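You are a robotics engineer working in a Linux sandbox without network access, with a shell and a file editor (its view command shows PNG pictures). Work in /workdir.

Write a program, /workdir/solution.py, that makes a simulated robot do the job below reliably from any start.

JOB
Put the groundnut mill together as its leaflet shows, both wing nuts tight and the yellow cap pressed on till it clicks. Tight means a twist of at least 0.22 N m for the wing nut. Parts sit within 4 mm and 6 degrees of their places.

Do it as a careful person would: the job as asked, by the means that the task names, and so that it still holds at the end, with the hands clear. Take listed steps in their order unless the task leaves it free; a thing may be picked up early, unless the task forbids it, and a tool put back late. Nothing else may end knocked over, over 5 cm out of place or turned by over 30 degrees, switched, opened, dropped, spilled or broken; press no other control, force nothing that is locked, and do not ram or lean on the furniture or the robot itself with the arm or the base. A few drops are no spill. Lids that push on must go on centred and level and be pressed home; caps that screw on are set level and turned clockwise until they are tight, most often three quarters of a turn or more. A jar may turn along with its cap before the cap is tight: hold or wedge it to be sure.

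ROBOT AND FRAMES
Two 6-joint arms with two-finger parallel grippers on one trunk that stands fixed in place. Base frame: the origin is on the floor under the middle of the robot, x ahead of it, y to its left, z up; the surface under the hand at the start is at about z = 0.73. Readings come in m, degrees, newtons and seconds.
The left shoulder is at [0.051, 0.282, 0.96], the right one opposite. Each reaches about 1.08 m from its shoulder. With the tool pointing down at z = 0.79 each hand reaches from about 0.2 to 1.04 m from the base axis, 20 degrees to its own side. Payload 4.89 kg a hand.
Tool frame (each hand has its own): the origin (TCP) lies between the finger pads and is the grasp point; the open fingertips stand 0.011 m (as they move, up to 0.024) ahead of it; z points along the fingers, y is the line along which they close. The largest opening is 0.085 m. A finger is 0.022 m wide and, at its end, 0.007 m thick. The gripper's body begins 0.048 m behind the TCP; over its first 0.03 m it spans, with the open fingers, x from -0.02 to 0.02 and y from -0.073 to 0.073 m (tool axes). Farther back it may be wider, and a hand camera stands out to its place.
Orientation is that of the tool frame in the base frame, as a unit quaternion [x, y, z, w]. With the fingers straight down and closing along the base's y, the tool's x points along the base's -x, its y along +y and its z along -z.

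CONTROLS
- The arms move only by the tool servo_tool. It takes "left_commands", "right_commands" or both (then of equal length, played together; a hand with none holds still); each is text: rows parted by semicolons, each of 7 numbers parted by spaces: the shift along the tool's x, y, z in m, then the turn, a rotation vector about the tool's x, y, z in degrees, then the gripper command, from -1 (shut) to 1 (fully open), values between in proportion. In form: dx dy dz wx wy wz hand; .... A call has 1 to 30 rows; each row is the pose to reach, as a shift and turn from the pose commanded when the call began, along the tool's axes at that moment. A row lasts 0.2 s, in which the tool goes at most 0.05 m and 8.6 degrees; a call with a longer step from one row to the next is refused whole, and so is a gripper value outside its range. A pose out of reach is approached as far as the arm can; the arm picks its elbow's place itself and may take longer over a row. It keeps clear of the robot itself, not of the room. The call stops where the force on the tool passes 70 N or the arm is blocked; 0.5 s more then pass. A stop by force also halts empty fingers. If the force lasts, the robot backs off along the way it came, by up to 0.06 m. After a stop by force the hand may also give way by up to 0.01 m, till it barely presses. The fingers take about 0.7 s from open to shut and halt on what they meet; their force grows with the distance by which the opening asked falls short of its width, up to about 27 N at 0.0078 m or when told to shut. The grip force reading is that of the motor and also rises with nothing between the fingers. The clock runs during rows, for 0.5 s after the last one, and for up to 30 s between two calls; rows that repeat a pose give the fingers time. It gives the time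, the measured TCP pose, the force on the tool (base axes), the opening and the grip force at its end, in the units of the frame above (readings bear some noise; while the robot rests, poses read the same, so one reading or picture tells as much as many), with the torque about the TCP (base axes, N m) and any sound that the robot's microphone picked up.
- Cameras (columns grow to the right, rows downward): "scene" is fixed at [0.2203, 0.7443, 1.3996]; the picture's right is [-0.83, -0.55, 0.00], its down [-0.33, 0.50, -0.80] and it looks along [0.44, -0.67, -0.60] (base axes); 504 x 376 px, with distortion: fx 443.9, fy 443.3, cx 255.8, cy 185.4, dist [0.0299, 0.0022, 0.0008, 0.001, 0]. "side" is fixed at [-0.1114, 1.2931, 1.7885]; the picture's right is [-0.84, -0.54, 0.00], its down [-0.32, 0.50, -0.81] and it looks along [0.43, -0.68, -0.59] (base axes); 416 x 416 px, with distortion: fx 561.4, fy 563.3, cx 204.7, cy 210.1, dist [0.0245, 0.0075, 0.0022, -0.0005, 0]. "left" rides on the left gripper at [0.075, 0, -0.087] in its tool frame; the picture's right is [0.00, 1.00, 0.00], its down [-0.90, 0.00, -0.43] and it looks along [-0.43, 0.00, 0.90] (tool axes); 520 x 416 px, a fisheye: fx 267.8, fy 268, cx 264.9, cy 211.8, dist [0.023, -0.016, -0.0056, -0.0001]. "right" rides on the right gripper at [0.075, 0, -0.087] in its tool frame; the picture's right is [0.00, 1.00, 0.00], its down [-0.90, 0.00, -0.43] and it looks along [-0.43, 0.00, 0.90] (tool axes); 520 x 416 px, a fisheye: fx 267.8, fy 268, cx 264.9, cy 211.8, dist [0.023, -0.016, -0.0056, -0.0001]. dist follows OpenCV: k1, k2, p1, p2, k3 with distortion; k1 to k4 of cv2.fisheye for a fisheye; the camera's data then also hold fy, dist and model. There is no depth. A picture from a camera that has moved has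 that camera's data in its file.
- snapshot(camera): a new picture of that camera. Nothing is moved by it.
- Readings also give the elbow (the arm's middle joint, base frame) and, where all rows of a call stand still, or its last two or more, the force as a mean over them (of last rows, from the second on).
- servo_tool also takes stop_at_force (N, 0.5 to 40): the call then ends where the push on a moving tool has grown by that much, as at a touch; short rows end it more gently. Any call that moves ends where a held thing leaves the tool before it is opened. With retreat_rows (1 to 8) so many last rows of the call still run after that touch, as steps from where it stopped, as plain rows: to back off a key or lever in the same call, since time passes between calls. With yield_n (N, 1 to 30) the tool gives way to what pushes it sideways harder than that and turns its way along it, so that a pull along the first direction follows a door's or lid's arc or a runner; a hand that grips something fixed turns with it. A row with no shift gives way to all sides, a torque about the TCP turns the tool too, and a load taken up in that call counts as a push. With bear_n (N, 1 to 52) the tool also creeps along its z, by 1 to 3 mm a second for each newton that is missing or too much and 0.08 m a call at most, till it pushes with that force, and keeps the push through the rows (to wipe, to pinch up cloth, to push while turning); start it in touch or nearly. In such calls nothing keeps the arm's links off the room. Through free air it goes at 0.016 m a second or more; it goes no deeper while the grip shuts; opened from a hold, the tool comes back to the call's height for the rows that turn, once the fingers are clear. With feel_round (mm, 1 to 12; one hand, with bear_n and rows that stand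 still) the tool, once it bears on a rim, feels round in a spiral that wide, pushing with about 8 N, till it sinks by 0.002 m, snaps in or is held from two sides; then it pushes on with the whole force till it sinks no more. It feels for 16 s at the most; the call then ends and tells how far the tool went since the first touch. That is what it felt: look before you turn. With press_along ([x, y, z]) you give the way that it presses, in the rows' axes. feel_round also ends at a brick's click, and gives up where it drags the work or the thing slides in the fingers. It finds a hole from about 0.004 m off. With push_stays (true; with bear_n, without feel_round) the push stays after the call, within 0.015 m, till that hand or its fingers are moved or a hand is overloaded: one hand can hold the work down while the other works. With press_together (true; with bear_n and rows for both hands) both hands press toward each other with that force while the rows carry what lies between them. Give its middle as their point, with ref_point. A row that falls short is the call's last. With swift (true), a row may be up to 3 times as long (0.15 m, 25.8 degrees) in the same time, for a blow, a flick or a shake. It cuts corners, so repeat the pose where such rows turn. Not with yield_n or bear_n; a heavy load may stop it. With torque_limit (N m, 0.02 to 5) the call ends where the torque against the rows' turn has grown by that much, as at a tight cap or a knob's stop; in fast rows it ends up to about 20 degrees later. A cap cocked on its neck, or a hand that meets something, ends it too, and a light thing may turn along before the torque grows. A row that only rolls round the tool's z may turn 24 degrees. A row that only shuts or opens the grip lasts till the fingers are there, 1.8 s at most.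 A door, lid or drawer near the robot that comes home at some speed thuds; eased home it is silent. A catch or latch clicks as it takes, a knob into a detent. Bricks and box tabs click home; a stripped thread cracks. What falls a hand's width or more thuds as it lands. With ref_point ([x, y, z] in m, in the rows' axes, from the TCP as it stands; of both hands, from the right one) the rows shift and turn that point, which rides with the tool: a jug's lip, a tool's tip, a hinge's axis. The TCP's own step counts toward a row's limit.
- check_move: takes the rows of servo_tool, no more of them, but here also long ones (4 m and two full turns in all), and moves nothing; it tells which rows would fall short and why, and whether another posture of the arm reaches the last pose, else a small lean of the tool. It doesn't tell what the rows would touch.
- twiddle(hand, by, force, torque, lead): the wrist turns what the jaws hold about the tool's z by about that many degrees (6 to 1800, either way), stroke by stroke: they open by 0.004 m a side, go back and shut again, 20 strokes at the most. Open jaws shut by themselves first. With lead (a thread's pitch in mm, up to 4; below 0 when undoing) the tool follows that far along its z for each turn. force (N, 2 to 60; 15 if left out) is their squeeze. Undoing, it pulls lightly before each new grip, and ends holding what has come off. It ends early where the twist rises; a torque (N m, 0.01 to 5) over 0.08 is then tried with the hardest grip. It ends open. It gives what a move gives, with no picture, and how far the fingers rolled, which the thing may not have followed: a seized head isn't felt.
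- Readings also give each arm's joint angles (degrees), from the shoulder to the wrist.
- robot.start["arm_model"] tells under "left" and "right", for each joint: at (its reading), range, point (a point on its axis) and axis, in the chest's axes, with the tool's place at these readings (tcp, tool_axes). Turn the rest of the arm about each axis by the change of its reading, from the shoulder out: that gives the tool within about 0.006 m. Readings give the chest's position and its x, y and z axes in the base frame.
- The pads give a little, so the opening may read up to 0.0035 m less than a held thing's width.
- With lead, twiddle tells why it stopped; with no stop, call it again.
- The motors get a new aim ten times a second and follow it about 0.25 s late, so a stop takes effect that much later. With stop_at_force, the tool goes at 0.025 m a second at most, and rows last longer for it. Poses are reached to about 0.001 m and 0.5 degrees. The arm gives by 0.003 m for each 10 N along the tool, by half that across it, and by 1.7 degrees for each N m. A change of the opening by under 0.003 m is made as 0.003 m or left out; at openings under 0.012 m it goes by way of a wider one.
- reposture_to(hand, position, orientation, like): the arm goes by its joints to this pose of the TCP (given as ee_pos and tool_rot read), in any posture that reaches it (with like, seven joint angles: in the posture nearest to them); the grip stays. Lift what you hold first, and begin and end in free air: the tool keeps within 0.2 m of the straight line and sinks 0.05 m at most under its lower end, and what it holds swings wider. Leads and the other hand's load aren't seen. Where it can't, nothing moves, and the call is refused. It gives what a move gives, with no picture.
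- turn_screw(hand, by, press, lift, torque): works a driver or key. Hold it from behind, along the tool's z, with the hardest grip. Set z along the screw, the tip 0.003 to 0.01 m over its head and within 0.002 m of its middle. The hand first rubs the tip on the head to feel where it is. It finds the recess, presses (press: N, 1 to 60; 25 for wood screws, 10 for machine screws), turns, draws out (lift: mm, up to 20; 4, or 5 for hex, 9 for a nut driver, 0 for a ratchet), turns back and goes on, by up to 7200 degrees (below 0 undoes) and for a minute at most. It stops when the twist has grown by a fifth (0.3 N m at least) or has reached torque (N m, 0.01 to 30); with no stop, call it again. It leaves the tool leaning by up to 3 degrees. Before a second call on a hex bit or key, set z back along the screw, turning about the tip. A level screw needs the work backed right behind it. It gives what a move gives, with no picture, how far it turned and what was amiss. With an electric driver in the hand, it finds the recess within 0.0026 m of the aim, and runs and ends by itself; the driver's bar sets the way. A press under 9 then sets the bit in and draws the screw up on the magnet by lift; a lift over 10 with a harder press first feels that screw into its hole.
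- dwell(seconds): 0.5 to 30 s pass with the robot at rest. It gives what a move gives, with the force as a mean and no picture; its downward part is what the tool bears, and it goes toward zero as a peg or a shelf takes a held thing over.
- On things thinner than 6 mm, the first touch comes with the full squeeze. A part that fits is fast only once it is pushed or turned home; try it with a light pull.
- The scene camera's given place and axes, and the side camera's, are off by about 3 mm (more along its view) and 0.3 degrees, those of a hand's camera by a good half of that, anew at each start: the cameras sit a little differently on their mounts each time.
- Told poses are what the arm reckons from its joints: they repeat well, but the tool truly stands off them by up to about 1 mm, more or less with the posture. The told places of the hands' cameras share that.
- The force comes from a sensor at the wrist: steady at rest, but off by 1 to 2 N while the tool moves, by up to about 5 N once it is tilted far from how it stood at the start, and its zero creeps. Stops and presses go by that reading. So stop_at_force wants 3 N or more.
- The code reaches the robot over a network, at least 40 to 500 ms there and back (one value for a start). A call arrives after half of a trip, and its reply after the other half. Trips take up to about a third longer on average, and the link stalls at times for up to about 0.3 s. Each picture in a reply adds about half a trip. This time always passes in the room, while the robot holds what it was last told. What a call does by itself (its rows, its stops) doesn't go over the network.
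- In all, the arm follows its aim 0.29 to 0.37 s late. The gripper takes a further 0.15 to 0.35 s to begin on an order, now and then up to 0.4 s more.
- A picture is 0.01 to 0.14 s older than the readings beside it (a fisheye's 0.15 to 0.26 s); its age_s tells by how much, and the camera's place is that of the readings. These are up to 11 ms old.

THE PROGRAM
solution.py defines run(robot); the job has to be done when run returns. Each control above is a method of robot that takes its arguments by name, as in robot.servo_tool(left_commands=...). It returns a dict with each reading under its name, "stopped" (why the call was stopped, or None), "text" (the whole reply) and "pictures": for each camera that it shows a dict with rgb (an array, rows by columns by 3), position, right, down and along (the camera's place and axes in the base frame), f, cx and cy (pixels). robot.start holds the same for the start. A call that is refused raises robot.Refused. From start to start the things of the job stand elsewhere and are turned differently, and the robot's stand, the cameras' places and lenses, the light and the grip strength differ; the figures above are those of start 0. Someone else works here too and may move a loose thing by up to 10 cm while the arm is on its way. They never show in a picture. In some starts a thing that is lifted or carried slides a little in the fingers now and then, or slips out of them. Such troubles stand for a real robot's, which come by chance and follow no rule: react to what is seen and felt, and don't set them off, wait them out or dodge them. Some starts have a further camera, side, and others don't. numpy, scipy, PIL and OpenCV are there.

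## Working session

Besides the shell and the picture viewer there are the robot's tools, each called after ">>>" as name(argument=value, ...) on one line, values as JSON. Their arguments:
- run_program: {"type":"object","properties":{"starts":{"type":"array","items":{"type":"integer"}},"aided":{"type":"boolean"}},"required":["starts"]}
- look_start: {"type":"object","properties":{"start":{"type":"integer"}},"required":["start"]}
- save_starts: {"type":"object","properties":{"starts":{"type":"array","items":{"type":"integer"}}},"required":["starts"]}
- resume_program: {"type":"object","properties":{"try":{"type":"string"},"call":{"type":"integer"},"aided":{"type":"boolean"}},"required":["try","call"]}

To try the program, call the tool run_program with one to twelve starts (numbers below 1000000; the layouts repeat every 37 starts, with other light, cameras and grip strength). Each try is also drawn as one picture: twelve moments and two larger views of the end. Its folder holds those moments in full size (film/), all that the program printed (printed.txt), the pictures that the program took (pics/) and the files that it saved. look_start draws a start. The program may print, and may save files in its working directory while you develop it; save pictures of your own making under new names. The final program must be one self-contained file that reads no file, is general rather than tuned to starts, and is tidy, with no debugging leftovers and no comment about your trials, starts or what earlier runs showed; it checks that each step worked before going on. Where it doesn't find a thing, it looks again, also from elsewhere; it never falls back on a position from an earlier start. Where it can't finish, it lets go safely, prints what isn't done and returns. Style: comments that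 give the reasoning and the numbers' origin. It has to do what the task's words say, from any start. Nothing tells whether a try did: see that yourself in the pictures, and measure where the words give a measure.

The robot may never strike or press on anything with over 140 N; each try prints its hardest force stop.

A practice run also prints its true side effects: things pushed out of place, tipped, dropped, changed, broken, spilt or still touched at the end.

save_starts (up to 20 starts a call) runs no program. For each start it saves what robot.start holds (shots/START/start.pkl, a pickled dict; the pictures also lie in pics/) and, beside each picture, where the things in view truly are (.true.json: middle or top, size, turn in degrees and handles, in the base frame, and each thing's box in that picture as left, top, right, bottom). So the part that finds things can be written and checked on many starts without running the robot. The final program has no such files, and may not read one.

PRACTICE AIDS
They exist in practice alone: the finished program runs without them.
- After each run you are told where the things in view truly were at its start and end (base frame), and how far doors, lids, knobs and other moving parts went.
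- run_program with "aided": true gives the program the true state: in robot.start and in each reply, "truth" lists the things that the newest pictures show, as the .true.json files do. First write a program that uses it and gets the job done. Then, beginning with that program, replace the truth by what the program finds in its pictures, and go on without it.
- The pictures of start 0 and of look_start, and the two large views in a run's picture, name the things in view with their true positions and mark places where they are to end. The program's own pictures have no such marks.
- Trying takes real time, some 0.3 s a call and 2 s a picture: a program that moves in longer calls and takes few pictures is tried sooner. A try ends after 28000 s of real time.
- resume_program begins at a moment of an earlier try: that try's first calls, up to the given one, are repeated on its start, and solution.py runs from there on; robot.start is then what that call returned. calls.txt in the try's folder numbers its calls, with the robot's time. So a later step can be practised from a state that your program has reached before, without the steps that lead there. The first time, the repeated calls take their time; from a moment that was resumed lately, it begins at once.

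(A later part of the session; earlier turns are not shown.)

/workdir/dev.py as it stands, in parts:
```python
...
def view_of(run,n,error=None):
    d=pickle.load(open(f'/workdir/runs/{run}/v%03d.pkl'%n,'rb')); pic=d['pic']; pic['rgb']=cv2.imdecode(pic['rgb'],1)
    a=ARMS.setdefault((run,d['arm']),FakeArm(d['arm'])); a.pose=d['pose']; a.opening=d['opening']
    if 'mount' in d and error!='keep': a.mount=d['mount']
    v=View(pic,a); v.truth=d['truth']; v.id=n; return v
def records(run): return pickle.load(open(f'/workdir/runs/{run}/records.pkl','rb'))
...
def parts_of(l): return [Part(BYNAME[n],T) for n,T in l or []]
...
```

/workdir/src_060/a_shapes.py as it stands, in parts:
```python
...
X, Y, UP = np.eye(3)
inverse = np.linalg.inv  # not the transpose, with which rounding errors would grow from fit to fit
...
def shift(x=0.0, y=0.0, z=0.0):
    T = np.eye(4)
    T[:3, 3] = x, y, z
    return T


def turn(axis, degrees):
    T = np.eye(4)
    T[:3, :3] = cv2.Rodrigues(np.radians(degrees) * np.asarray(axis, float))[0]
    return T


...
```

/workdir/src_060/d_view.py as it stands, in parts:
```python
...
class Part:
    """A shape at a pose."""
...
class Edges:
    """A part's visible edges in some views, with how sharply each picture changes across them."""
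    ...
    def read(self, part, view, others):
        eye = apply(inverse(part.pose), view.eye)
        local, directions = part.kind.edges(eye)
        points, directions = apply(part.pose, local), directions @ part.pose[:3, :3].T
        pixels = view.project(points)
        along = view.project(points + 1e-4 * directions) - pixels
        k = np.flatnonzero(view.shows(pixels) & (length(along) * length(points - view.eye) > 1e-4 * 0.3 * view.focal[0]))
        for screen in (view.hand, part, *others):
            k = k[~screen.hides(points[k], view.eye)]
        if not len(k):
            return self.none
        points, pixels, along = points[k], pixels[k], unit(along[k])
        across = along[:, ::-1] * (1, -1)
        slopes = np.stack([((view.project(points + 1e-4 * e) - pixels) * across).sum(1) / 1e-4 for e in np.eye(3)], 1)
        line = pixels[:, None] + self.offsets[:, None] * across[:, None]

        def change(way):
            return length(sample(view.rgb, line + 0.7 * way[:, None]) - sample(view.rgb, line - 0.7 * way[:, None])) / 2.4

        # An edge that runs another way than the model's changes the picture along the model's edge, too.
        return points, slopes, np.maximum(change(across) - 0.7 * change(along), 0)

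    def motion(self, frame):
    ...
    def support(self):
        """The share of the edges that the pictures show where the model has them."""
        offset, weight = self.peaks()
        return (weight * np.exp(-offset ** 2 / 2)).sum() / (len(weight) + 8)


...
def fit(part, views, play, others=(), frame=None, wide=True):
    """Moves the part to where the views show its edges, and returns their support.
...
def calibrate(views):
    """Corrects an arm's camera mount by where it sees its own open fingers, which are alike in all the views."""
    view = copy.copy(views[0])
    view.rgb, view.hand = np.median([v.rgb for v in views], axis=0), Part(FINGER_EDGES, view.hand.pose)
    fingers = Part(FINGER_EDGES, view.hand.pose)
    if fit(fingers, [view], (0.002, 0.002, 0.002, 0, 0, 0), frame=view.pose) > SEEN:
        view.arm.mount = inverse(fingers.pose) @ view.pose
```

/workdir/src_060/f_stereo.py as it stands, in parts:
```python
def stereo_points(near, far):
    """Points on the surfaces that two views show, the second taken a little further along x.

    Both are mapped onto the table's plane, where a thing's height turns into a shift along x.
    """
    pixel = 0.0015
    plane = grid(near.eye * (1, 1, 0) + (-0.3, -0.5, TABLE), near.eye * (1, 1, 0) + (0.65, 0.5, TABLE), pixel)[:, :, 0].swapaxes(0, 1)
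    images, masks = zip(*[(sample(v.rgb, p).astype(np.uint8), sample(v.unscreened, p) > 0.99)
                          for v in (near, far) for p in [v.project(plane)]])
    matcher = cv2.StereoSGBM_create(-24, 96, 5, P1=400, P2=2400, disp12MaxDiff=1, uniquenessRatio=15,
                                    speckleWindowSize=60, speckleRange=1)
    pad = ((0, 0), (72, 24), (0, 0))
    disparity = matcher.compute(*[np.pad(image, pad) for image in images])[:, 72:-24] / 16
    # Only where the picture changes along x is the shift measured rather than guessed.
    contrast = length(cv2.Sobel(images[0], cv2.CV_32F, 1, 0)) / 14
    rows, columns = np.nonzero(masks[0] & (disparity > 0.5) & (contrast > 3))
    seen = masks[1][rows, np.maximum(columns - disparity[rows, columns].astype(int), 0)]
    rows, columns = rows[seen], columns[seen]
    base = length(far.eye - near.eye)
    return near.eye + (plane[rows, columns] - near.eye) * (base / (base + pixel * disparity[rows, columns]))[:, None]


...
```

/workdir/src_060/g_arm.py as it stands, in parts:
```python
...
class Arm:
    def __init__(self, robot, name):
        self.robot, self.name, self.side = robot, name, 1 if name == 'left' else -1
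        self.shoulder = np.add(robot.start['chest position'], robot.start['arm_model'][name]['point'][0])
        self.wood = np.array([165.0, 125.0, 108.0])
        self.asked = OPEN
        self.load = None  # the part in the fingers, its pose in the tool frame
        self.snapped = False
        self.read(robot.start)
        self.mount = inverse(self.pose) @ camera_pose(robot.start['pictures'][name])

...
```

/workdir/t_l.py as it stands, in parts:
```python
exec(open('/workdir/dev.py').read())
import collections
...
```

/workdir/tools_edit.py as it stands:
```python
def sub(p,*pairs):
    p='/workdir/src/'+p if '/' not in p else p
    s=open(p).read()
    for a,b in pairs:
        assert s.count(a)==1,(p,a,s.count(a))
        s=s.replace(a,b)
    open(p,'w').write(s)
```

```bash
cd /workdir; cat src/e_find.py; cat src/y_debug.py; cat dev.py | head -120; cat t_dk.py; cat t_reg.py
```

```text
# ---------------------------------------------------------------------------------- finding parts

CELL = 0.003
AREA = grid((0.38, -0.40, TABLE), (1.13, 0.66, TABLE), CELL)[:, :, 0]  # all that the two hands can reach of the table
LEVELS = np.arange(0.004, 0.085, 0.007)
BOARD = 0.012  # the top of the plate, the bridge and the spindle's holder, on which a part may stand


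def colour_volume(views):
    """For each level and cell over the table, the share of the views that show each colour there."""
    total = np.zeros((len(LEVELS), *AREA.shape[:2], len(COLOURS) + 1), np.float32)
    for view in views:
        for level, z in zip(total, LEVELS):
            level += view.colours_at(AREA + z * UP)
    return total[..., :-1] / np.maximum(total[..., -1:], 2)


def rested(kind, turned, floor=TABLE):
    """The pose with the given turn at which a kind rests on a floor, its middle over the origin."""
    T = turned @ shift(*-(kind.low + kind.high) / 2)
    return shift(z=floor - apply(T, kind.rim_points)[:, 2].min()) @ T


@functools.cache
def templates(kind, rest):
    """For each turn of one way to rest: the pose, and per level +weights inside the shape, -weights round it."""
    standing = abs(kind.rests[rest][2, 2]) > 0.99
    span = kind.period * (kind.period > 60) if standing else 360
    out = []
    for yaw in np.arange(0, max(span, 1), 10 if length(kind.high - kind.low) > 0.1 else 20):
        pose = rested(kind, turn(UP, yaw) @ kind.rests[rest], TABLE + BOARD * (kind is SPINDLE and standing))
        shape = Part(kind if rest else kind.coloured, pose)
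        half = CELL * np.ceil(abs(apply(pose, kind.rim_points)[:, :2]).max(0) / CELL + 4.5) + 1e-6
        plan = grid(np.r_[-half, TABLE], np.r_[half, TABLE], CELL)[:, :, 0]
        inside = {k: ndimage.binary_fill_holes(shape.distance(plan + z * UP) < 0.0012) for k, z in enumerate(LEVELS)}
        inside = {k: s for k, s in inside.items() if s.any()}
        rings = {k: ndimage.binary_dilation(s, iterations=3) & ~ndimage.binary_dilation(s) for k, s in inside.items()}
        sizes = [sum(map(np.sum, masks.values())) for masks in (inside, rings)]
        out.append((pose, {k: inside[k] / sizes[0] - rings[k] / sizes[1] for k in inside}))
    return out


def candidates(kind, rest, volume, count):
    """The places at which the kind's colour fills its shape best and lacks most round it."""
    volumes = [np.ascontiguousarray(volume[..., k]) for k, colour in enumerate(COLOURS) if colour.startswith(kind.colour)]
    poses, weights = zip(*templates(kind, rest))
    merits = np.array([np.max([sum(cv2.filter2D(v[k], -1, w) for k, w in levels.items()) for v in volumes], axis=0) for levels in weights])
    merit = merits.max(0)
    peaks = np.argwhere((merit == ndimage.maximum_filter(merit, 11)) & (merit > 0.12))
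    peaks = sorted(map(tuple, peaks), key=lambda cell: -merit[cell])[:count]
    return [(merit[cell], Part(kind, shift(*AREA[cell][:2]) @ poses[merits[:, cell[0], cell[1]].argmax()])) for cell in peaks]


def best_views(part, views, count):
    """The nearest views that show the part's middle."""
    seen = [v for v in views if sample(v.unscreened, v.project(part.middle[None, None]))[0, 0] > 0.5]
    return sorted(seen, key=lambda v: length(v.eye - part.middle))[:count]


def rest_frame(part):
    """Level axes at the part's middle, x along its axis if it lies."""
    return shift(*part.middle) @ turn(UP, heading(part.pose[:3, 2]))


def end_for_end(part):
    return part.pose @ shift(z=part.kind.height) @ DOWN


def is_standing(part):
    return abs(part.pose[2, 2]) > 0.97


def rest_play(part, size):
    """How a resting part may be off: a standing one stays plumb, a lying one may lean on something."""
    degrees = 1200 * size * min(2, 0.1 / length(part.kind.high - part.kind.low))
    if is_standing(part):
        return size, size, 0, 0, 0, degrees * (part.kind.period > 0)
    return size, size, size, 0, degrees, degrees


def colour_share(part, views, others=()):
    """The share of the part's body that has its colour in the views, where no other part explains that colour."""
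    body = part.kind.skin
    if part.pose[2, 2] > 0.97:
        body = body[part.kind.coloured.distance(body) < 0.001]
    body = apply(part.pose, body[::1 + len(body) // 200])
    match = seen = 0
    for view in views:
        colours = view.colours_at(body[None])[0]
        behind = view.eye + (body - view.eye) * ((view.eye[2] - TABLE) / (view.eye[2] - body[:, 2]))[:, None]
        own = np.ones(len(body), bool)
        for other in others:
            if other.kind.colour == part.kind.colour:
                own &= ~other.hides(behind, view.eye)
        match, seen = match + colours[own, COLOURS.index(part.kind.colour)].sum(), seen + colours[:, -1].sum()
    return match / (seen + 1)


def is_shown(part, views, support, colour=0.2, others=()):
    """Whether a part is really there. Chance can match up to 0.4 of its edges; the more show beyond that, the less colour it takes.

    The spindle's shaft mirrors the table, so that only its shoulders show clear edges.
    """
    support /= 0.6 if part.kind is SPINDLE else 1
    return support > SEEN and colour_share(part, views, others) >= colour * min(1, (0.7 - support) / 0.3)


def neighbours(part, others, within=0.25):
    return [p for p in others if p is not part and length((p.middle - part.middle)[:2]) < within]


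def fit_resting(part, views, others):
    """Fits a part to far views; where there may be a board under it, it is also tried on that."""
    def fitted(z):
        """The wide search can stray onto a shadow's edge, so the pose that the colour gives is also just refined."""
        tries = [(Part(part.kind, shift(z=z) @ part.pose), wide) for wide in (True, False)]
        return max(((fit(p, views, rest_play(part, 0.003), others, rest_frame(p), wide), p) for p, wide in tries), key=lambda f: f[0])

    def has_board(tried, within):
        return part.kind is SPACER and is_standing(part) or any(other.distance(np.r_[tried.middle[:2], TABLE + BOARD / 2]) < within for other in others)

    support, best = fitted(0)
    if part.kind is not SPINDLE and has_board(part, 0.008):
        high_support, high = fitted(BOARD)
        if high_support > support and has_board(high, 0.001):
            support, best = high_support, high
    part.pose = best.pose
    return support


def find_holder(spindle, views):
    """The support for a holder under a standing spindle, and that holder."""
    tries = [Part(HOLDER, shift(*spindle.pose[:2, 3], TABLE) @ turn(UP, yaw)) for yaw in range(0, 90, 15)]
    return best_fit(tries, best_views(tries[0], views, 4), (0.0007, 0.0007, 0, 0, 0, 4), [spindle])


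def look_alikes(part):
    """The poses that far views cannot tell from a toppled part's: end for end, leaning otherwise, or slid along a shaft."""
    if part.kind is SPINDLE:
        return [pose @ shift(z=z) for pose in (part.pose, end_for_end(part)) for z in np.linspace(-0.04, 0.04, 9)]
    if part.kind is CAP:  # it is about as wide as it is high
        turns = [np.eye(4), DOWN, *[turn(UP, yaw) @ turn(*ON_SIDE) for yaw in range(0, 180, 20)]]
        return [shift(*part.middle[:2]) @ rested(CAP, turned, max(TABLE, part.skin[:, 2].min())) for turned in turns]
    frame = rest_frame(part)
    return [frame @ turn(UP, yaw) @ turn(Y, pitch) @ inverse(frame) @ part.pose for yaw in (0, 180) for pitch in (0, 15, -15)]


def best_look_alike(part, views, others):
    """The support of the best match among a part's look-alikes in close views, and that match."""
    for _ in range(2):
        tries = [Part(part.kind, pose) for pose in look_alikes(part)]
        support, part = max(((fit(p, views, rest_play(p, 0.003), others, rest_frame(p)), p) for p in tries), key=lambda f: f[0])
    return support, part


def is_still_there(part, views, others):
    near, others, seen = best_views(part, views, 4), neighbours(part, others, 0.15), Part(part.kind, part.pose)
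    support = fit(seen, near, rest_play(part, 0.0015), others, rest_frame(part)) if len(near) > 1 else 0
    return support > 1.25 * SEEN and is_shown(seen, near, support, 0.35, others) and length(seen.middle - part.middle) < 0.003


def right_way_up(cap, views):
    """The cap's pose, turned over if the views have the dark hole at its other end."""
    evidence = 0.0
    for view, (end, sign) in itertools.product(views, ((cap.pose, -1), (end_for_end(cap), 1))):
        facing = -end[:3, 2] @ unit(view.eye - end[:3, 3])
        spots = apply(end, [[r * turn(UP, a)[:3, 0] for a in range(0, 360, 30)] for r in (0.0005, 0.002, 0.007)])
        red, green, _ = np.moveaxis(sample(view.rgb, view.project(spots)), -1, 0)
        if facing > 0.2 and view.colours_at(spots)[2, :, COLOURS.index('yellow')].mean() > 0.6:
            light = red + green
            evidence += sign * facing * (0.7 - light[:2].min() / np.median(light[2])) / length(view.eye - cap.middle)
    return end_for_end(cap) if evidence > 0 else cap.pose


def cover(part, surfaces):
    """The share of a part that has some surface over it, as a piece of something taller or a picture in the leaflet has."""
    over = surfaces[surfaces[:, 2] > part.skin[:, 2].max() + 0.025]
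    return (cKDTree(over[:, :2]).query(part.skin[::7, :2], distance_upper_bound=0.006)[0] < 1).mean()


def plausibility(part, volume, known):
    """Parts are laid out on bare wood, within about 0.35 m of the base."""
    x, y = np.rint((part.middle - AREA[0, 0])[:2] / CELL).astype(int)
    cells = np.s_[max(x - 30, 0):x + 31, max(y - 30, 0):y + 31]
    away = cKDTree(part.skin[:, :2]).query(AREA[cells][..., :2])[0]
    ring = (away > 0.008) & (away < 0.03)
    for other in neighbours(part, known, 0.15):
        ring &= cKDTree(other.skin[:, :2]).query(AREA[cells][..., :2])[0] > 0.008
    covered = volume[0][cells][..., COLOURS.index('dark in shade'):].max(-1)[ring].sum() / (ring.sum() + 1)
    return -0.3 * covered - sum(max(0, length((part.middle - p.middle)[:2]) - 0.35) for p in known if p.kind is BASE)


def overlaps(part, others):
    most = 0.4 if part.kind is SPINDLE else 0.08  # far views place a fallen spindle only roughly on what it lies across
    return any((other.distance(part.skin) < -0.001).mean() > most for other in neighbours(part, others, 0.15))


def find_parts(kinds, views, known, surfaces, toppled=False, last_seen=(), doubt=lambda part: 0):
    """The best match in the views for each of the kinds; those that nothing matches are left out.

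    Spacers are also sought lying, and so is everything if it may have toppled. Real parts score over 0.4
    and chance matches mostly under 0.3; a part that is hidden now keeps the place where it was last seen.
    """
    def matches(kind, first, last, parts):
        for rest in range(len(kind.rests) if kind is SPACER or toppled else 1):
            for merit, part in candidates(kind, rest, volume, last)[first:]:
                near, others = best_views(part, views, 4), neighbours(part, parts, 0.15)
                covered = 0 if kind in (BASE, PLATE, BRIDGE) else np.clip(3 * cover(part, surfaces) - 0.3, 0, 1)
                if len(near) > 1 and colour_share(part, near, others) > 0.1:
                    score = fit_resting(part, near, others) + 0.4 * merit - 0.05 * (rest > 0) - 0.3 * covered
                    if kind is SPINDLE and not rest:
                        # It can stand only in its holder, which is a surer sign than the colour of its small collar.
                        score, near = score - 0.35 + (find_holder(part, views)[0] if score > 0.2 else 0), None
                    yield score + plausibility(part, volume, parts) - doubt(part), part, near

    def nested(kind, parts):
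        """A slim part that falls into the hopper or the pan stands in its tube. An empty tube scores 0.3 at most."""
        for vessel in (p for p in parts if p.kind in (HOPPER, PAN) and p.pose[2, 3] < TABLE + 0.005):
            part = Part(kind, vessel.pose)
            support = fit(part, best_views(part, views, 4), rest_play(part, 0.002), [vessel])
            if support > 0.42:
                yield support, part, None

    def best_match(kind, parts):
        """The worth of the kind's best match that is not among the parts, and that match."""
        few = 6 + 2 * kinds.count(kind)
        if kind not in pools:
            pools[kind] = [*((0.3, part, None) for part in last_seen if part.kind is kind), *matches(kind, 0, few, parts),
                           *(nested(kind, parts) if toppled and kind in (BUSH, WORM, SPACER) else ())]
        free = [(score * (min(1, 0.1 + 1.5 * colour_share(part, near, parts)) if near else 1), part)
                for score, part, near in pools[kind] if part not in parts and not overlaps(part, parts)]
        worth, part = max(free, key=lambda match: match[0], default=(0, None))
        if worth < 0.4 and kind not in widened:  # other things of its colour, such as jars' lids, can fill the first places
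            widened.add(kind)
            pools[kind] += matches(kind, few, few + 20, parts)
            return best_match(kind, parts)
        if part: part.score = worth, sorted([0, *[f[0] for f in free]])[-2]  #dbg
        return worth, part

    def choose(*bars):
        """Gives each of the kinds in turn its best match if that passes the first bar; those left over get the next bar."""
        total, found = 0, []
        for bar in bars:
            for kind in (collections.Counter(kinds) - collections.Counter(part.kind for part in found)).elements():
                worth, part = best_match(kind, known + found)
                if worth > bar:
                    total, found = total + worth, found + [part]
        return total, found

    # A false match can be made up of smaller real parts, or be a piece of a larger one: each way of choosing guards against one.
    volume, pools, widened = colour_volume(views), {}, set()
    return max(choose(0.5, 0.2), choose(0.2), key=lambda choice: choice[0])[1]


# ---- development only
import pickle, resource, time, traceback, types
np.set_printoptions(precision=4, suppress=True, linewidth=250)
LOG = open('log.txt', 'w')
DBG = dict(t=0.0, n=0, truth=[], records=[], calls=0)
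NAMES = {'base': 'mill base', 'pan': 'paste pan', 'bush': 'spindle bush', 'spindle': 'mill spindle', 'burr': 'grinding burr', 'worm': 'feed worm',
         'spacer': 'post spacer', 'plate': 'grinding plate', 'hopper': 'mill hopper', 'bridge': 'mill bridge', 'wing nut': 'wing nut',
         'crank': 'mill crank', 'cap': 'spindle cap'}


def log(*a):
    print('%6.1f' % DBG['t'], *a, file=LOG, flush=True)


def note_call(arm, steps, options, reply):
    DBG['t'] = reply['time_s']; DBG['calls'] += 1
    extra = [l[:150] for l in reply['text'].split('\n') if not l.startswith(('left_', 'right_', 'chest', 'time_s', 'left joints', 'right joints', 'stops so far'))]
    extra = ['F' if 'as much as was asked' in e else e for e in extra]
    log('   .', DBG['calls'] + DBG['n'], arm.name[0], len(steps), arm.pose[:3, 3], 'roll %.1f tilt %.1f' % (arm.posture(arm.pose)[2], 180 - lean(arm.pose)), 'w %.4f' % arm.opening,
        'F', reply[arm.name + '_force'], 'tw %.2f' % arm.twist, list(options), extra or '')


def note_view(arm, reply):
    view = View(reply['pictures'][arm.name], arm)
    DBG['n'] += 1
    view.id, view.truth = DBG['n'], reply.get('truth') or []
    pic = dict(reply['pictures'][arm.name]); pic['rgb'] = cv2.imencode('.png', pic['rgb'])[1]
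    pickle.dump(dict(pic=pic, arm=arm.name, pose=arm.pose, opening=arm.opening, mount=arm.mount, truth=view.truth), open('v%03d.pkl' % view.id, 'wb'))
    return view


def versus(part, views):
    c = [t for v in views for t in v.truth if t['name'] == NAMES.get(part.kind.name)]
    if not c:
        return ''
    t = min(c, key=lambda t: length(part.middle - t['centre']))
    yaw = ' yaw %.1f' % wrap(heading(part.pose[:3, 0]) - t['yaw'], part.kind.period) if part.kind.period else ''
    return 'ERR %s%s tilt %s/%.1f' % (((part.middle - t['centre']) * 1000).round(1), yaw, t['tilt'], lean(part.pose))


def note(tag, **k):
    part, views, msg = k.get('part'), k.get('views', []), ''
    if part is not None:
        msg += '%s %s' % (part.kind.name, part.middle)
    if 'support' in k:
        msg += ' sup %.2f' % k['support']
    if 'before' in k:
        d = part.middle - Part(part.kind, k['before']).middle
        if 'arm' in k:
            d = d @ k['arm'].pose[:3, :3]
        R = part.pose[:3, :3] @ k['before'][:3, :3].T
        msg += ' moved %s rot %s' % ((d * 1000).round(1), (Rotation.from_matrix(R).as_rotvec(degrees=True) @ (k['arm'].pose[:3, :3] if 'arm' in k else np.eye(3))).round(1))
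    if part is not None and views:
        msg += ' ' + versus(part, views)
    if tag == 'plan':
        p = k['plan']; g = p.grip; T = p.goal @ inverse(g.held.pose)
        msg += ' %s cost %.1f/%.1f tilt %.0f->%.0f roll %.0f->%.0f rise %.3f goal %s' % (g.arm.name, g.cost, p.cost, 180 - lean(g.pose), 180 - lean(T), g.arm.posture(g.pose)[2], g.arm.posture(T)[2], p.rise, p.goal[:3, 3])
    if tag == 'survey':
        DBG['survey'] = [types.SimpleNamespace(truth=v.truth) for v in views]
    if tag == 'found':
        job = k['job']
        for p in job.parts:
            msg += '\n          %s %s lean %.0f %s' % (p.kind.name, p.middle, lean(p.pose), versus(p, DBG['survey']))
        msg += '\n          hemmed ' + str([(p.kind.name, p.middle.round(3)) for p in job.hemmed_in])
        DBG['job'] = job
    for key in ('why', 'miss', 'colour', 'foot', 'through', 'turned', 'zero', 'clicked', 'top'):
        if key in k:
            msg += ' %s %s' % (key, round(k[key], 4) if isinstance(k[key], float) else k[key])
    log(tag.upper(), msg, [v.id for v in views][:4] or '', 'cpu %.0f' % time.process_time())
    job = DBG.get('job')
    DBG['records'].append(dict(tag=tag, t=DBG['t'], views=[v.id for v in views], part=part and (part.kind.name, part.pose), before=k.get('before'), support=k.get('support'), extra={a: b for a, b in k.items() if isinstance(b, (float, str, bool))},
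                               mill=job and [(p.kind.name, p.pose) for p in job.mill], loose=job and [(p.kind.name, p.pose) for p in job.loose + job.holder],
                               surfaces=job.surfaces.astype(np.float32) if tag == 'found' else None))


RESUME = None
DEFAULTS = {}
STOP_AT = None
STATES = {}


def freeze(o):
    if isinstance(o, Kind): return ('#kind', o.name)
    if isinstance(o, Part): return ('#part', id(o), o.kind.name, o.pose.copy(), o.studied)
    if isinstance(o, Arm): return ('#arm', o.name)
    if isinstance(o, (list, set)): return type(o)(freeze(x) for x in o)
    return copy.deepcopy(o) if isinstance(o, np.random.Generator) else o


def checkpoint(job, step):
    calls = DBG['calls'] + DBG['n']
    STATES[calls] = dict(job={k: freeze(v) if k != 'first_look' else ([], []) for k, v in vars(job).items()}, step=step.__name__, dbg={k: DBG[k] for k in ('t', 'n', 'calls')},
                         arms=[{k: freeze(v) for k, v in vars(a).items() if k != 'robot'} for a in job.arms])
    if STOP_AT is not None and job.done >= STOP_AT:
        raise GiveUp('test ends')
    if step.__name__ == 'recover' or len(job.mill) <= job.done + 1 or job.seat.kind in (NUT, CAP):
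        log('STEP', calls, step.__name__, job.done, job.seat.kind.name)


def resumed(job, step):
    return getattr(job, RESUME['step']) if RESUME else step


real_init = Job.__init__


def thawing_init(job, robot):
    if not RESUME:
        return real_init(job, robot)
    kinds = {k.name: k for k in globals().values() if isinstance(k, Kind)}
    arms, parts = {n: Arm.__new__(Arm) for n in ('left', 'right')}, {}

    def thaw(o):
        if isinstance(o, tuple) and o and isinstance(o[0], str):
            if o[0] == '#kind': return kinds[o[1]]
            if o[0] == '#arm': return arms[o[1]]
            p = parts.setdefault(o[1], Part(kinds[o[2]], o[3])); p.studied = o[4]
            return p
        return type(o)(thaw(x) for x in o) if isinstance(o, (list, set)) else o
    for d in RESUME['arms']:
        vars(arms[d['name']]).update({k: thaw(v) for k, v in d.items()}, robot=robot)
    vars(job).update({k: thaw(v) for k, v in RESUME['job'].items()})
    DBG.update(RESUME['dbg'], job=job, survey=[])
    views = []
    for d in RESUME['first'][0]:
        d['pic']['rgb'] = cv2.imdecode(d['pic']['rgb'], 1)
        views.append(View(d['pic'], arms[d['arm']]))
        views[-1].hand = Part(gripper(d['opening']), d['pose'])
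    job.first_look = views, [Part(kinds[n], T) for n, T in RESUME['first'][1]]
    for k, v in DEFAULTS.items():
        vars(job).setdefault(k, v)


Job.__init__ = thawing_init
real_run = run


def run(robot):
    try:
        real_run(robot)
    except BaseException:
        log(traceback.format_exc())
        print(traceback.format_exc()[-600:])
    pickle.dump(DBG['records'], open('records.pkl', 'wb'))
    pickle.dump(STATES, open('states.pkl', 'wb'))
    log('END', resource.getrusage(0).ru_maxrss // 1024, 'MB')
import sys,pickle,glob,time,json
def source(upto='x'):
    return ''.join(open(f).read() for f in sorted(glob.glob('/workdir/src/*.py')) if f.split('/')[-1][0]<=upto)
def note(*a,**k): pass
exec(compile(source(),'solution','exec'))
from cam import save,tile,load
np.set_printoptions(precision=4,suppress=True,linewidth=200)
KINDS={'mill base':BASE,'paste pan':PAN,'spindle bush':BUSH,'mill spindle':SPINDLE,'grinding burr':BURR,'feed worm':WORM,'post spacer':SPACER,'grinding plate':PLATE,'mill hopper':HOPPER,'mill bridge':BRIDGE,'wing nut':NUT,'mill crank':CRANK,'spindle cap':CAP}
def true_pose(t):
    k=KINDS[t['name']]; mid=(k.low+k.high)/2
    T=shift(*t['centre'])@turn(UP,t['yaw'])
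    if t['tilt']>5: return T@turn(Y,t['tilt'])@shift(*-mid)
    T=T@shift(*-mid); T[2,3]=t['foot_top_z'][0]
    return T
def all_truth(ds):
    out={}
    for d in ds:
        for t in d['truth'] or []:
            if t['name'] in KINDS: out[(t['name'],tuple(t['centre']))]=t
    return list(out.values())
class FakeArm:
    def __init__(s,name):
        s.name=name; s.wood=np.array([165,125,108.]); s.opening=0.085; s.mount_error=np.eye(4)
        s.mount=np.eye(4); a=unit(np.array([-0.4305,0,0.9026])); s.mount[:3,:3]=np.c_[Y,np.cross(a,Y),a]; s.mount[:3,3]=[0.0751,0,-0.0877]
def survey_data(start,run='023'):
    ds=[load(f'{run}_start{start}/'[:-1]+'','s%02d'%k) if 0 else pickle.load(open(f'/workdir/runs/{run}_start{start}/s%02d.pkl'%k,'rb')) for k in range(16)]
    arms=[FakeArm('left'),FakeArm('right')]
    views=[]
    for k,d in enumerate(ds):
        a=arms[k//8]; a.pose=shift(*d['p']); a.pose[:3,:3]=Rotation.from_quat(d['q']).as_matrix(); views.append(View(d['pic'],a))
    return views,all_truth(ds),arms
STARTS=[1,2,3,5,6,8,15,16,18,25,29,36]
def draw(parts,view,focus=None,size=400,gamma=1,others=()):
    pts=[]
    for p in parts:
        e=Edges(p,[view],others); 
        if len(e.points): pts.append(view.project(e.points))
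    if not pts: return np.zeros((size,size,3),np.uint8)
    uv=np.vstack(pts); c=(uv.min(0)+uv.max(0))/2; half=max((uv.max(0)-uv.min(0)).max()/2+6,12)
    s=size/(2*half); M=np.array([[s,0,size/2-s*c[0]],[0,s,size/2-s*c[1]]])
    im=cv2.warpAffine(view.rgb,M,(size,size),flags=cv2.INTER_CUBIC); im=(255*(im.clip(0,255)/255)**gamma).astype(np.uint8)
    for u in uv@M[:,:2].T+M[:,2]: cv2.circle(im,tuple(np.round(u).astype(int)),1,(0,255,0),-1)
    return np.ascontiguousarray(im[::-1,::-1])
ARMS={}
def view_of(run,n,error=None):
    d=pickle.load(open(f'/workdir/runs/{run}/v%03d.pkl'%n,'rb')); pic=d['pic']; pic['rgb']=cv2.imdecode(pic['rgb'],1)
    a=ARMS.setdefault((run,d['arm']),FakeArm(d['arm'])); a.pose=d['pose']; a.opening=d['opening']
    if 'mount' in d and error!='keep': a.mount=d['mount']
    v=View(pic,a); v.truth=d['truth']; v.id=n; return v
def records(run): return pickle.load(open(f'/workdir/runs/{run}/records.pkl','rb'))
BYNAME={k.name:k for k in [*KINDS.values(),HOLDER]}
def parts_of(l): return [Part(BYNAME[n],T) for n,T in l or []]
NAMES={k.name:n for n,k in KINDS.items()}
def truth_of(part,views):
    c=[t for v in views for t in v.truth if t['name']==NAMES.get(part.kind.name)]
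    return min(c,key=lambda t:length(part.middle-t['centre'])) if c else None
def calibrate_run(run):
    V=[view_of(run,n,'keep') for n in range(1,21)]
    for name in ('left','right'): calibrate([v for v in V if v.arm.name==name])
from dev import *
import os
rows=[]
for run in sorted(os.listdir('runs')):
    if run[:3] not in('050','051','052','057','060') or not os.path.exists(f'runs/{run}/records.pkl'): continue
    R=records(run); sv=[r for r in R if r['tag']=='survey'][0]['views']; VV=[view_of(run,n) for n in sv]
    lv={}
    for a in('left','right'):
        V=[v for v in VV if v.arm.name==a]; mount=pickle.load(open(f'runs/{run}/v%03d.pkl'%(sv[-1]+1),'rb'))
        levels=[]
        for v in V[::3]: v.colours; levels.append(v.arm.wood.mean())
        view=copy.copy(V[0]); view.rgb, view.hand = np.median([v.rgb for v in V], axis=0), Part(FINGER_EDGES, view.hand.pose)
        f=Part(FINGER_EDGES,view.hand.pose); fit(f,[view],(0.002,0.002,0.002,0,0,0),frame=view.pose)
        e=Edges(f,[view]); st=np.mean(e.profiles.max(1))
        g=[]
        for v in V[::3]:
            gx,gy=np.gradient(v.rgb,axis=(0,1)); g.append(np.percentile(np.sqrt((gx**2+gy**2).sum(-1)/3)[v.unscreened>0],95))
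        lv[a]=round(np.mean(levels)),round(float(np.std(levels))),round(float(st),1),round(float(np.mean(g)),1)
    S={'left':[],'right':[]}
    for r in R:
        if r['tag']=='retry': 
            if run=='060_start488' and r['t']>700 or run=='057_start450' and r['t']>1000: break
        if r['tag'] in('refit','load','mill') and r['views']:
            a=pickle.load(open(f'runs/{run}/v%03d.pkl'%r['views'][0],'rb'))['arm']; S[a].append(r['support'])
    for a in S:
        if len(S[a])>10: rows.append((*lv[a],round(np.median(S[a]),2),round(np.percentile(S[a],5),2),run,a,len(S[a])))
    ARMS.clear()
for r in sorted(rows,key=lambda r:r[2])[:12]+sorted(rows,key=lambda r:r[2])[12::6]: print(*r)
A=np.array([r[:6] for r in rows],float); print(np.corrcoef(A.T)[4].round(2))
"""python3 t_reg.py RUNDIR...: first surveys again, offline"""
from dev import *
import sys
for run in sys.argv[1:]:
    run=run.rstrip('/').split('/')[-1]
    sv=[r for r in records(run) if r['tag']=='survey'][0]
    V=[view_of(run,n,'keep') for n in sv['views']]
    for name in ('left','right'): calibrate([v for v in V if v.arm.name==name])
    t0=time.process_time()
    S=without_strays(map_surfaces(V)); views=V[::2]
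    mill=find_parts([BASE],views,[],S)
    found=find_parts(sorted((s.kind for s in SEATS),key=LARGEST_FIRST.index),views,mill,S)
    TR=all_truth([dict(truth=v.truth) for v in V]); msg=''
    for p in mill+found:
        c=[t for t in TR if KINDS[t['name']] is p.kind]
        e=min([length(p.middle-t['centre']) for t in c],default=0)
        if e>0.004 or p.score[0]<0.45 or (p.score[0]-p.score[1]<0.12 and p.kind not in(NUT,SPACER)): msg+=' %s(e%.0f s%.2f/%.2f)'%(p.kind.name,e*1000,*p.score)
    last=[p for p in found if p.kind is SPACER][-1]; msg+=''
    print(run,len(found),'%.0fs'%(time.process_time()-t0),'lastspacer %.2f/%.2f'%last.score,msg,flush=True)
    ARMS.clear()
```

```bash
cd /workdir; cat > e1.py <<'EOF'
from tools_edit import sub
sub('d_view.py',
("""        return points, slopes, np.maximum(change(across) - 0.7 * change(along), 0)
""","""        return points, slopes, np.maximum(change(across) - 0.7 * change(along), 0) / view.arm.contrast
"""),
('''    """Corrects an arm's camera mount by where it sees its own open fingers, which are alike in all the views."""
''','''    """Corrects an arm's camera mount by where it sees its own open fingers, which are alike in all the views.

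    Their edges also tell how dim or soft the camera is: a good one shows them with 23 grey levels per px.
    """
'''),
("""        view.arm.mount = inverse(fingers.pose) @ view.pose
""","""        view.arm.contrast = np.clip(Edges(fingers, [view]).profiles.max(1).mean() / 23, 0.5, 1)
        view.arm.mount = inverse(fingers.pose) @ view.pose
"""))
sub('f_stereo.py',("(contrast > 3))","(contrast > 3 * near.arm.contrast))"))
sub('g_arm.py',("        self.wood = np.array([165.0, 125.0, 108.0])\n","        self.wood, self.contrast = np.array([165.0, 125.0, 108.0]), 1.0  # as the hand's camera shows them\n"))
sub('y_debug.py',("mount=arm.mount, truth","mount=arm.mount, contrast=arm.contrast, truth"),
("RESUME = None\n","RESUME = None\nArm.contrast = 1.0\n"))
EOF
python3 e1.py
python3 - <<'EOF'
s=open('/workdir/dev.py').read()
s=s.replace("s.opening=0.085; s.mount_error","s.opening=0.085; s.contrast=1.0; s.mount_error")
s=s.replace("    if 'mount' in d and error!='keep': a.mount=d['mount']\n","    if 'mount' in d and error!='keep': a.mount=d['mount']; a.contrast=d.get('contrast',a.contrast)\n")
open('/workdir/dev.py','w').write(s)
EOF
python3 lg.py 060 488 400 900 'SEATED|RETRY|MILL|LOWERED|PLAN' | cut -c1-220 | head -60; cat off.py
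```

```text
 403.9 MILL base [0.8652 0.0757 0.8232] sup 0.24 moved [0.8 -0.6 0.] rot [0. 0. 0.5] ERR [0.2 0.7 0.2] yaw 0.3 tilt 0/0.0 [48, 49]
 403.9 PLAN worm [0.7292 0.2157 0.7492] left cost 1.0/2.6 tilt 15->15 roll -59->-79 rise 0.050 goal [0.8653 0.0759 0.806]
 440.0 LOWERED foot 0.1265 through 0.1295
 450.9 MILL base [0.8652 0.0757 0.8232] sup 0.27 moved [0. -0. 0.] rot [0. 0. -0.1] ERR [0.2 0.7 0.2] yaw 0.3 tilt 0/0.0 [52, 53]
 450.9 SEATED worm [0.8645 0.0761 0.8234] sup 0.41 moved [-0.7 0.1 -2.9] rot [0. 0. 1.4] ERR [-0.5 0.1 -2.6] yaw 7.2 tilt 0/0.0 colour 0.7867 [52, 53]
 450.9 SEATED worm [0.8652 0.0769 0.8282] sup 0.40 moved [0. 0.9 1.9] rot [-2. -1.4 -1.9] ERR [0.2 0.9 2.2] yaw 3.9 tilt 0/2.4 colour 0.7575 [52, 53]
 450.9 PLAN spacer [0.7246 0.0701 0.7739] left cost 1.0/2.6 tilt 15->15 roll 50->51 rise 0.055 goal [0.8655 0.0077 0.744]
 479.6 LOWERED foot 0.1659 through 0.0718
 488.1 LOWERED foot 0.0684 through 0.0718
 500.6 MILL base [0.8654 0.0754 0.8232] sup 0.24 moved [0.2 -0.3 0.] rot [0. 0. 0.] ERR [0.4 0.4 0.2] yaw 0.3 tilt 0/0.0 [56, 57]
 500.6 SEATED spacer [0.8641 0.0078 0.7746] sup 0.19 moved [-1.6 0.4 -1.3] rot [0. 0. 0.] ERR [-0.9 0.8 -1.4] tilt 0/0.0 colour 0.3698 [56, 57]
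 500.6 SEATED spacer [0.8645 0.0111 0.784] sup 0.21 moved [-1.3 3.7 8.1] rot [-5.7 0.1 -0.1] ERR [-0.5 4.1 8.] tilt 0/5.7 colour 0.3667 [56, 57]
 500.6 RETRY why the spacer is not in its seat
 583.1 MILL base [0.863 0.0758 0.8232] sup 0.20 moved [-2.5 0.4 0.] rot [0. 0. -0.2] ERR [-2. 0.8 0.2] yaw 0.1 tilt 0/0.0 [64, 66, 68, 78]
 583.1 PLAN spacer [0.7045 0.1164 0.7619] right cost 1.1/2.7 tilt 15->15 roll -16->-5 rise 0.055 goal [0.8621 0.0077 0.744]
 616.3 MILL base [0.8645 0.0762 0.8232] sup 0.35 moved [2. 0.5 0.] rot [0. 0. 0.3] ERR [-0.5 1.2 0.2] yaw -0.1 tilt 0/0.0 [82, 83]
 616.3 PLAN spacer [0.7045 0.1164 0.7619] right cost 1.1/2.6 tilt 15->15 roll 31->26 rise 0.055 goal [0.8644 0.0082 0.744]
 652.3 LOWERED foot 0.0783 through 0.0718
 653.7 LOWERED foot 0.0783 through 0.167
 666.6 MILL base [0.8641 0.0758 0.8232] sup 0.32 moved [-0.4 -0.4 0.] rot [0. 0. 0.] ERR [-0.9 0.8 0.2] yaw -0.1 tilt 0/0.0 [86, 87]
 666.6 SEATED spacer [0.8637 0.0079 0.7744] sup 0.28 moved [-0.2 0.1 -1.5] rot [0. 0. 0.] ERR [-1.3 0.9 -1.6] tilt 0/0.0 colour 0.2756 [86, 87]
 666.6 SEATED spacer [0.8641 0.0072 0.8411] sup 0.36 moved [0.1 -0.6 65.2] rot [-0.7 0.8 0.] ERR [-0.9 0.2 0.1] tilt 0/1.1 colour 0.6096 [86, 87]
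 666.6 PLAN spacer [0.9239 -0.0376 0.7619] right cost 2.0/4.4 tilt 30->30 roll 46->-28 rise 0.009 goal [0.8642 0.1438 0.744]
 709.2 LOWERED foot 0.0231 through 0.026
 722.6 MILL base [0.8641 0.0761 0.8232] sup 0.32 moved [-0. 0.3 0.] rot [0. 0. 0.] ERR [-0.9 1.1 0.2] yaw -0.1 tilt 0/0.0 [90, 91]
 722.6 SEATED spacer [0.8659 0.1449 0.7735] sup 0.47 moved [1.7 0.8 -2.4] rot [0. 0. 0.] ERR [0.9 1.9 -2.5] tilt 0/0.0 colour 0.4212 [90, 91]
 722.6 PLAN plate [0.747 0.0735 0.7356] right cost 2.8/7.2 tilt 30->30 roll 52->54 rise 0.047 goal [0.8641 0.0761 0.808]
 756.2 LOWERED foot 0.1805 through 0.128
 760.7 LOWERED foot 0.1379 through 0.128
 762.1 LOWERED foot 0.1378 through 0.187
 773.8 MILL base [0.8636 0.0758 0.8232] sup 0.25 moved [-0.5 -0.3 0.] rot [0. 0. 0.1] ERR [-1.4 0.8 0.2] yaw -0.0 tilt 0/0.0 [96, 97]
 773.8 SEATED plate [0.8636 0.0754 0.8136] sup 0.08 moved [0. -0.4 -0.3] rot [0. 0. -3.1] ERR [-1.4 0.4 -60.4] yaw -3.1 tilt 5/0.0 colour 0.6001 [96, 97]
 773.8 SEATED plate [0.8639 0.076 0.872] sup 0.40 moved [0.3 0.2 58.2] rot [-4.9 -3.1 0.1] ERR [-1.1 1. -2.] yaw 0.0 tilt 5/5.8 colour 0.8744 [96, 97]
 802.6 RETRY why the left arm fell short
 810.4 MILL base [0.8641 0.0761 0.8232] sup 0.15 moved [0.4 0.3 0.] rot [0. 0. 1.1] ERR [-0.9 1.1 0.2] yaw 1.1 tilt 0/0.0 [98, 99]
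 893.3 MILL base [0.8633 0.076 0.8232] sup 0.18 moved [-0.3 0.2 0.] rot [0. 0. -0.2] ERR [-1.7 1. 0.2] yaw -0.2 tilt 0/0.0 [106, 108, 120, 110]
"""offline Job from a checkpoint"""
from dev import *
def job_at(run,call):
    S=pickle.load(open(f'/workdir/runs/{run}/states.pkl','rb'))[call]
    arms,parts={n:Arm.__new__(Arm) for n in('left','right')},{}
    def thaw(o):
        if isinstance(o,tuple) and o and isinstance(o[0],str):
            if o[0]=='#kind': return BYNAME[o[1]]
            if o[0]=='#arm': return arms[o[1]]
            p=parts.setdefault(o[1],Part(BYNAME[o[2]],o[3])); p.studied=o[4]; return p
        return type(o)(thaw(x) for x in o) if isinstance(o,(list,set)) else o
    for d in S['arms']: vars(arms[d['name']]).update({k:thaw(v) for k,v in d.items()})
    job=Job.__new__(Job); vars(job).update({k:thaw(v) for k,v in S['job'].items()}); return job
def staging(job,part,keep=()):
    return plan_staging(job.grips(part,rough=True),part,job.relief(part),job.relief(part,also=[*keep,*job.future_mill()]),job.area)
def say(p):
    if not p: return 'none'
    g=p.grip; T=p.goal@inverse(g.held.pose)
    return '%s cost %.1f/%.1f tilt %.0f->%.0f roll %.0f->%.0f w %.3f goal %s lean %.0f'%(g.arm.name,g.cost,p.cost,180-lean(g.pose),180-lean(T),g.arm.posture(g.pose)[2],g.arm.posture(T)[2],g.width,Part(g.held.kind,p.goal).middle,lean(p.goal))
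def top_map(job,name='a',extra=()):
    r=job.relief(); h=r.tops[0][260:800,260:980]; im=cv2.applyColorMap((np.sqrt(np.clip((h-TABLE)/0.25,0,1))*255).astype(np.uint8),cv2.COLORMAP_TURBO)[...,::-1].copy()
    for a,b in job.area.convex_hull: cv2.line(im,*[tuple(int(v) for v in ((job.area.points[k]-r.CORNER)/r.CELL-260)[::-1]) for k in(a,b)],(255,255,255),1)
    for pts in extra:
        x,y=r.cells(pts); im[np.clip(x-260,0,539),np.clip(y-260,0,719)]=255
    save(name,np.ascontiguousarray(im[::-1,::-1]))
def first_job(run):
    job=job_at(run,0); sv=[r for r in records(run) if r['tag']=='survey'][0]
    V=[view_of(run,n,'keep') for n in sv['views']]
    for name in ('left','right'): calibrate([v for v in V if v.arm.name==name])
    job.surveys=1; job.take_stock(V); job.active=job.arms[1]; return job
def zoom_map(job,centre,name='a',extra=(),half=0.1):
    r=job.relief(); c=r.cells(np.array([centre])); n=int(half/r.CELL); x,y=c[0][0],c[1][0]
    h=r.tops[0][x-n:x+n,y-n:y+n]; im=cv2.applyColorMap((np.sqrt(np.clip((h-TABLE)/0.15,0,1))*255).astype(np.uint8),cv2.COLORMAP_TURBO)[...,::-1].copy()
    im=cv2.resize(im,None,fx=5,fy=5,interpolation=cv2.INTER_NEAREST)
    for pts in extra:
        for p in pts: cv2.circle(im,tuple(int(v) for v in (((p[:2]-r.CORNER)/r.CELL-(x-n,y-n))*5)[::-1]),1,(255,255,255),-1)
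    save(name,np.ascontiguousarray(im[::-1,::-1]))
```

```bash
cd /workdir; cat > t_ct.py <<'EOF'
from dev import *
import sys
run=sys.argv[1]
R=records(run); sv=[r for r in R if r['tag']=='survey'][0]
V=[view_of(run,n,'keep') for n in sv['views']]
C={}
for name in ('left','right'):
    vs=[v for v in V if v.arm.name==name]; calibrate(vs); C[name]=vs[0].arm.contrast
print(C)
for r in R:
    if r['tag'] in('mill','seated','refit','load','target') and r['views'] and r['t']<900:
        vs=[view_of(run,n) for n in r['views']]
        p=parts_of([r['part']])[0]; others=[q for q in parts_of(r['mill']) if q.kind is not p.kind]
        out=[]
        for c in (0,1):
            for v in vs: v.arm.contrast=C[v.arm.name] if c else 1
            s=Edges(p,vs,others).support()
            # chance: the same part 8 mm aside, refitted
            ch=[]
            for a in range(0,360,90):
                q=Part(p.kind,shift(*0.02*turn(UP,a)[:3,0])@p.pose)
                ch.append(fit(q,vs,(0.0007,0.0007,0.0015,0,0,0),others))
            out.append('%.2f (chance %.2f)'%(s,max(ch)))
        print('%.0f'%r['t'],r['tag'],p.kind.name,vs[0].arm.name,'%.2f'%r['support'],*out)
EOF
python3 t_ct.py 060_start488
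```

```text
{'left': np.float64(0.5382284553154655), 'right': np.float64(0.6750073360900084)}
137 mill base left 0.27 0.24 (chance 0.14) 0.38 (chance 0.22)
146 refit bush left 0.34 0.34 (chance 0.04) 0.50 (chance 0.07)
162 load bush left 0.29 0.29 (chance 0.08) 0.42 (chance 0.11)
162 target base left 0.22 0.20 (chance 0.11) 0.35 (chance 0.17)
180 mill base left 0.24 0.21 (chance 0.13) 0.36 (chance 0.21)
180 refit bush left 0.29 0.29 (chance 0.03) 0.43 (chance 0.07)
180 seated bush left 0.33 0.33 (chance 0.04) 0.48 (chance 0.07)
180 seated bush left 0.25 0.25 (chance 0.04) 0.35 (chance 0.07)
188 refit pan left 0.47 0.47 (chance 0.07) 0.60 (chance 0.11)
205 load pan left 0.47 0.47 (chance 0.10) 0.60 (chance 0.13)
205 target base left 0.21 0.16 (chance 0.12) 0.30 (chance 0.21)
226 mill base left 0.26 0.24 (chance 0.12) 0.38 (chance 0.19)
226 refit bush left 0.34 0.34 (chance 0.04) 0.48 (chance 0.09)
226 seated pan left 0.47 0.47 (chance 0.06) 0.60 (chance 0.11)
234 refit wing nut left 0.30 0.30 (chance 0.05) 0.46 (chance 0.07)
243 refit wing nut left 0.21 0.21 (chance 0.03) 0.39 (chance 0.06)
285 mill base right 0.35 0.33 (chance 0.14) 0.43 (chance 0.19)
285 refit bush right 0.40 0.40 (chance 0.13) 0.47 (chance 0.17)
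293 refit spindle right 0.30 0.29 (chance 0.13) 0.38 (chance 0.17)
310 load spindle right 0.36 0.36 (chance 0.17) 0.44 (chance 0.22)
310 target base right 0.38 0.38 (chance 0.14) 0.48 (chance 0.19)
328 mill base right 0.37 0.35 (chance 0.14) 0.46 (chance 0.19)
328 refit spindle right 0.33 0.33 (chance 0.12) 0.42 (chance 0.15)
328 seated spindle right 0.35 0.35 (chance 0.13) 0.43 (chance 0.18)
328 seated spindle right 0.29 0.29 (chance 0.13) 0.36 (chance 0.16)
338 refit burr right 0.49 0.49 (chance 0.09) 0.61 (chance 0.15)
341 refit burr right 0.45 0.45 (chance 0.09) 0.56 (chance 0.13)
357 load burr right 0.54 0.54 (chance 0.19) 0.61 (chance 0.24)
357 target base right 0.43 0.41 (chance 0.20) 0.52 (chance 0.26)
381 mill base right 0.35 0.34 (chance 0.14) 0.45 (chance 0.20)
381 refit spindle right 0.22 0.22 (chance 0.08) 0.31 (chance 0.12)
381 seated burr right 0.27 0.27 (chance 0.12) 0.38 (chance 0.15)
381 seated burr right 0.26 0.26 (chance 0.11) 0.36 (chance 0.14)
404 mill base left 0.24 0.22 (chance 0.14) 0.35 (chance 0.23)
404 refit spindle left 0.16 0.16 (chance 0.10) 0.29 (chance 0.17)
414 refit worm left 0.53 0.53 (chance 0.07) 0.64 (chance 0.10)
428 load worm left 0.51 0.51 (chance 0.20) 0.60 (chance 0.28)
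428 target base left 0.26 0.22 (chance 0.11) 0.42 (chance 0.27)
451 mill base left 0.27 0.22 (chance 0.15) 0.34 (chance 0.24)
451 refit spindle left 0.21 0.21 (chance 0.13) 0.33 (chance 0.20)
451 seated worm left 0.41 0.41 (chance 0.12) 0.53 (chance 0.17)
451 seated worm left 0.40 0.40 (chance 0.13) 0.50 (chance 0.20)
459 refit spacer left 0.35 0.35 (chance 0.13) 0.55 (chance 0.22)
474 load spacer left 0.44 0.44 (chance 0.29) 0.56 (chance 0.37)
474 target base left 0.29 0.29 (chance 0.14) 0.48 (chance 0.24)
501 mill base left 0.24 0.20 (chance 0.14) 0.33 (chance 0.23)
501 refit spindle left 0.19 0.19 (chance 0.11) 0.31 (chance 0.17)
501 seated spacer left 0.19 0.19 (chance 0.16) 0.33 (chance 0.25)
501 seated spacer left 0.21 0.21 (chance 0.12) 0.33 (chance 0.21)
583 mill base left 0.20 0.20 (chance 0.12) 0.32 (chance 0.21)
616 mill base right 0.35 0.34 (chance 0.17) 0.43 (chance 0.22)
616 refit spindle right 0.36 0.36 (chance 0.18) 0.45 (chance 0.21)
624 refit spacer right 0.63 0.63 (chance 0.20) 0.73 (chance 0.25)
640 load spacer right 0.54 0.54 (chance 0.34) 0.61 (chance 0.39)
640 target base right 0.36 0.35 (chance 0.19) 0.46 (chance 0.26)
667 mill base right 0.32 0.29 (chance 0.18) 0.39 (chance 0.26)
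667 refit spindle right 0.34 0.34 (chance 0.16) 0.43 (chance 0.20)
667 seated spacer right 0.28 0.28 (chance 0.18) 0.35 (chance 0.22)
667 seated spacer right 0.36 0.36 (chance 0.18) 0.46 (chance 0.22)
677 refit spacer right 0.55 0.55 (chance 0.19) 0.65 (chance 0.23)
694 load spacer right 0.55 0.55 (chance 0.34) 0.61 (chance 0.37)
694 target base right 0.30 0.30 (chance 0.22) 0.41 (chance 0.28)
723 mill base right 0.32 0.31 (chance 0.18) 0.41 (chance 0.25)
723 refit spindle right 0.34 0.34 (chance 0.15) 0.44 (chance 0.19)
723 seated spacer right 0.47 0.47 (chance 0.23) 0.57 (chance 0.28)
730 refit plate right 0.37 0.37 (chance 0.06) 0.49 (chance 0.09)
746 load plate right 0.46 0.46 (chance 0.18) 0.54 (chance 0.22)
746 target base right 0.38 0.34 (chance 0.15) 0.44 (chance 0.19)
754 load plate right 0.48 0.48 (chance 0.11) 0.56 (chance 0.15)
756 load plate right 0.46 0.46 (chance 0.11) 0.55 (chance 0.15)
774 mill base right 0.25 0.24 (chance 0.15) 0.33 (chance 0.21)
774 refit spindle right 0.25 0.25 (chance 0.10) 0.33 (chance 0.14)
774 seated plate right 0.08 0.08 (chance 0.10) 0.12 (chance 0.14)
774 seated plate right 0.40 0.40 (chance 0.11) 0.50 (chance 0.15)
810 mill base left 0.15 0.15 (chance 0.09) 0.26 (chance 0.16)
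893 mill base left 0.18 0.18 (chance 0.13) 0.29 (chance 0.20)
```

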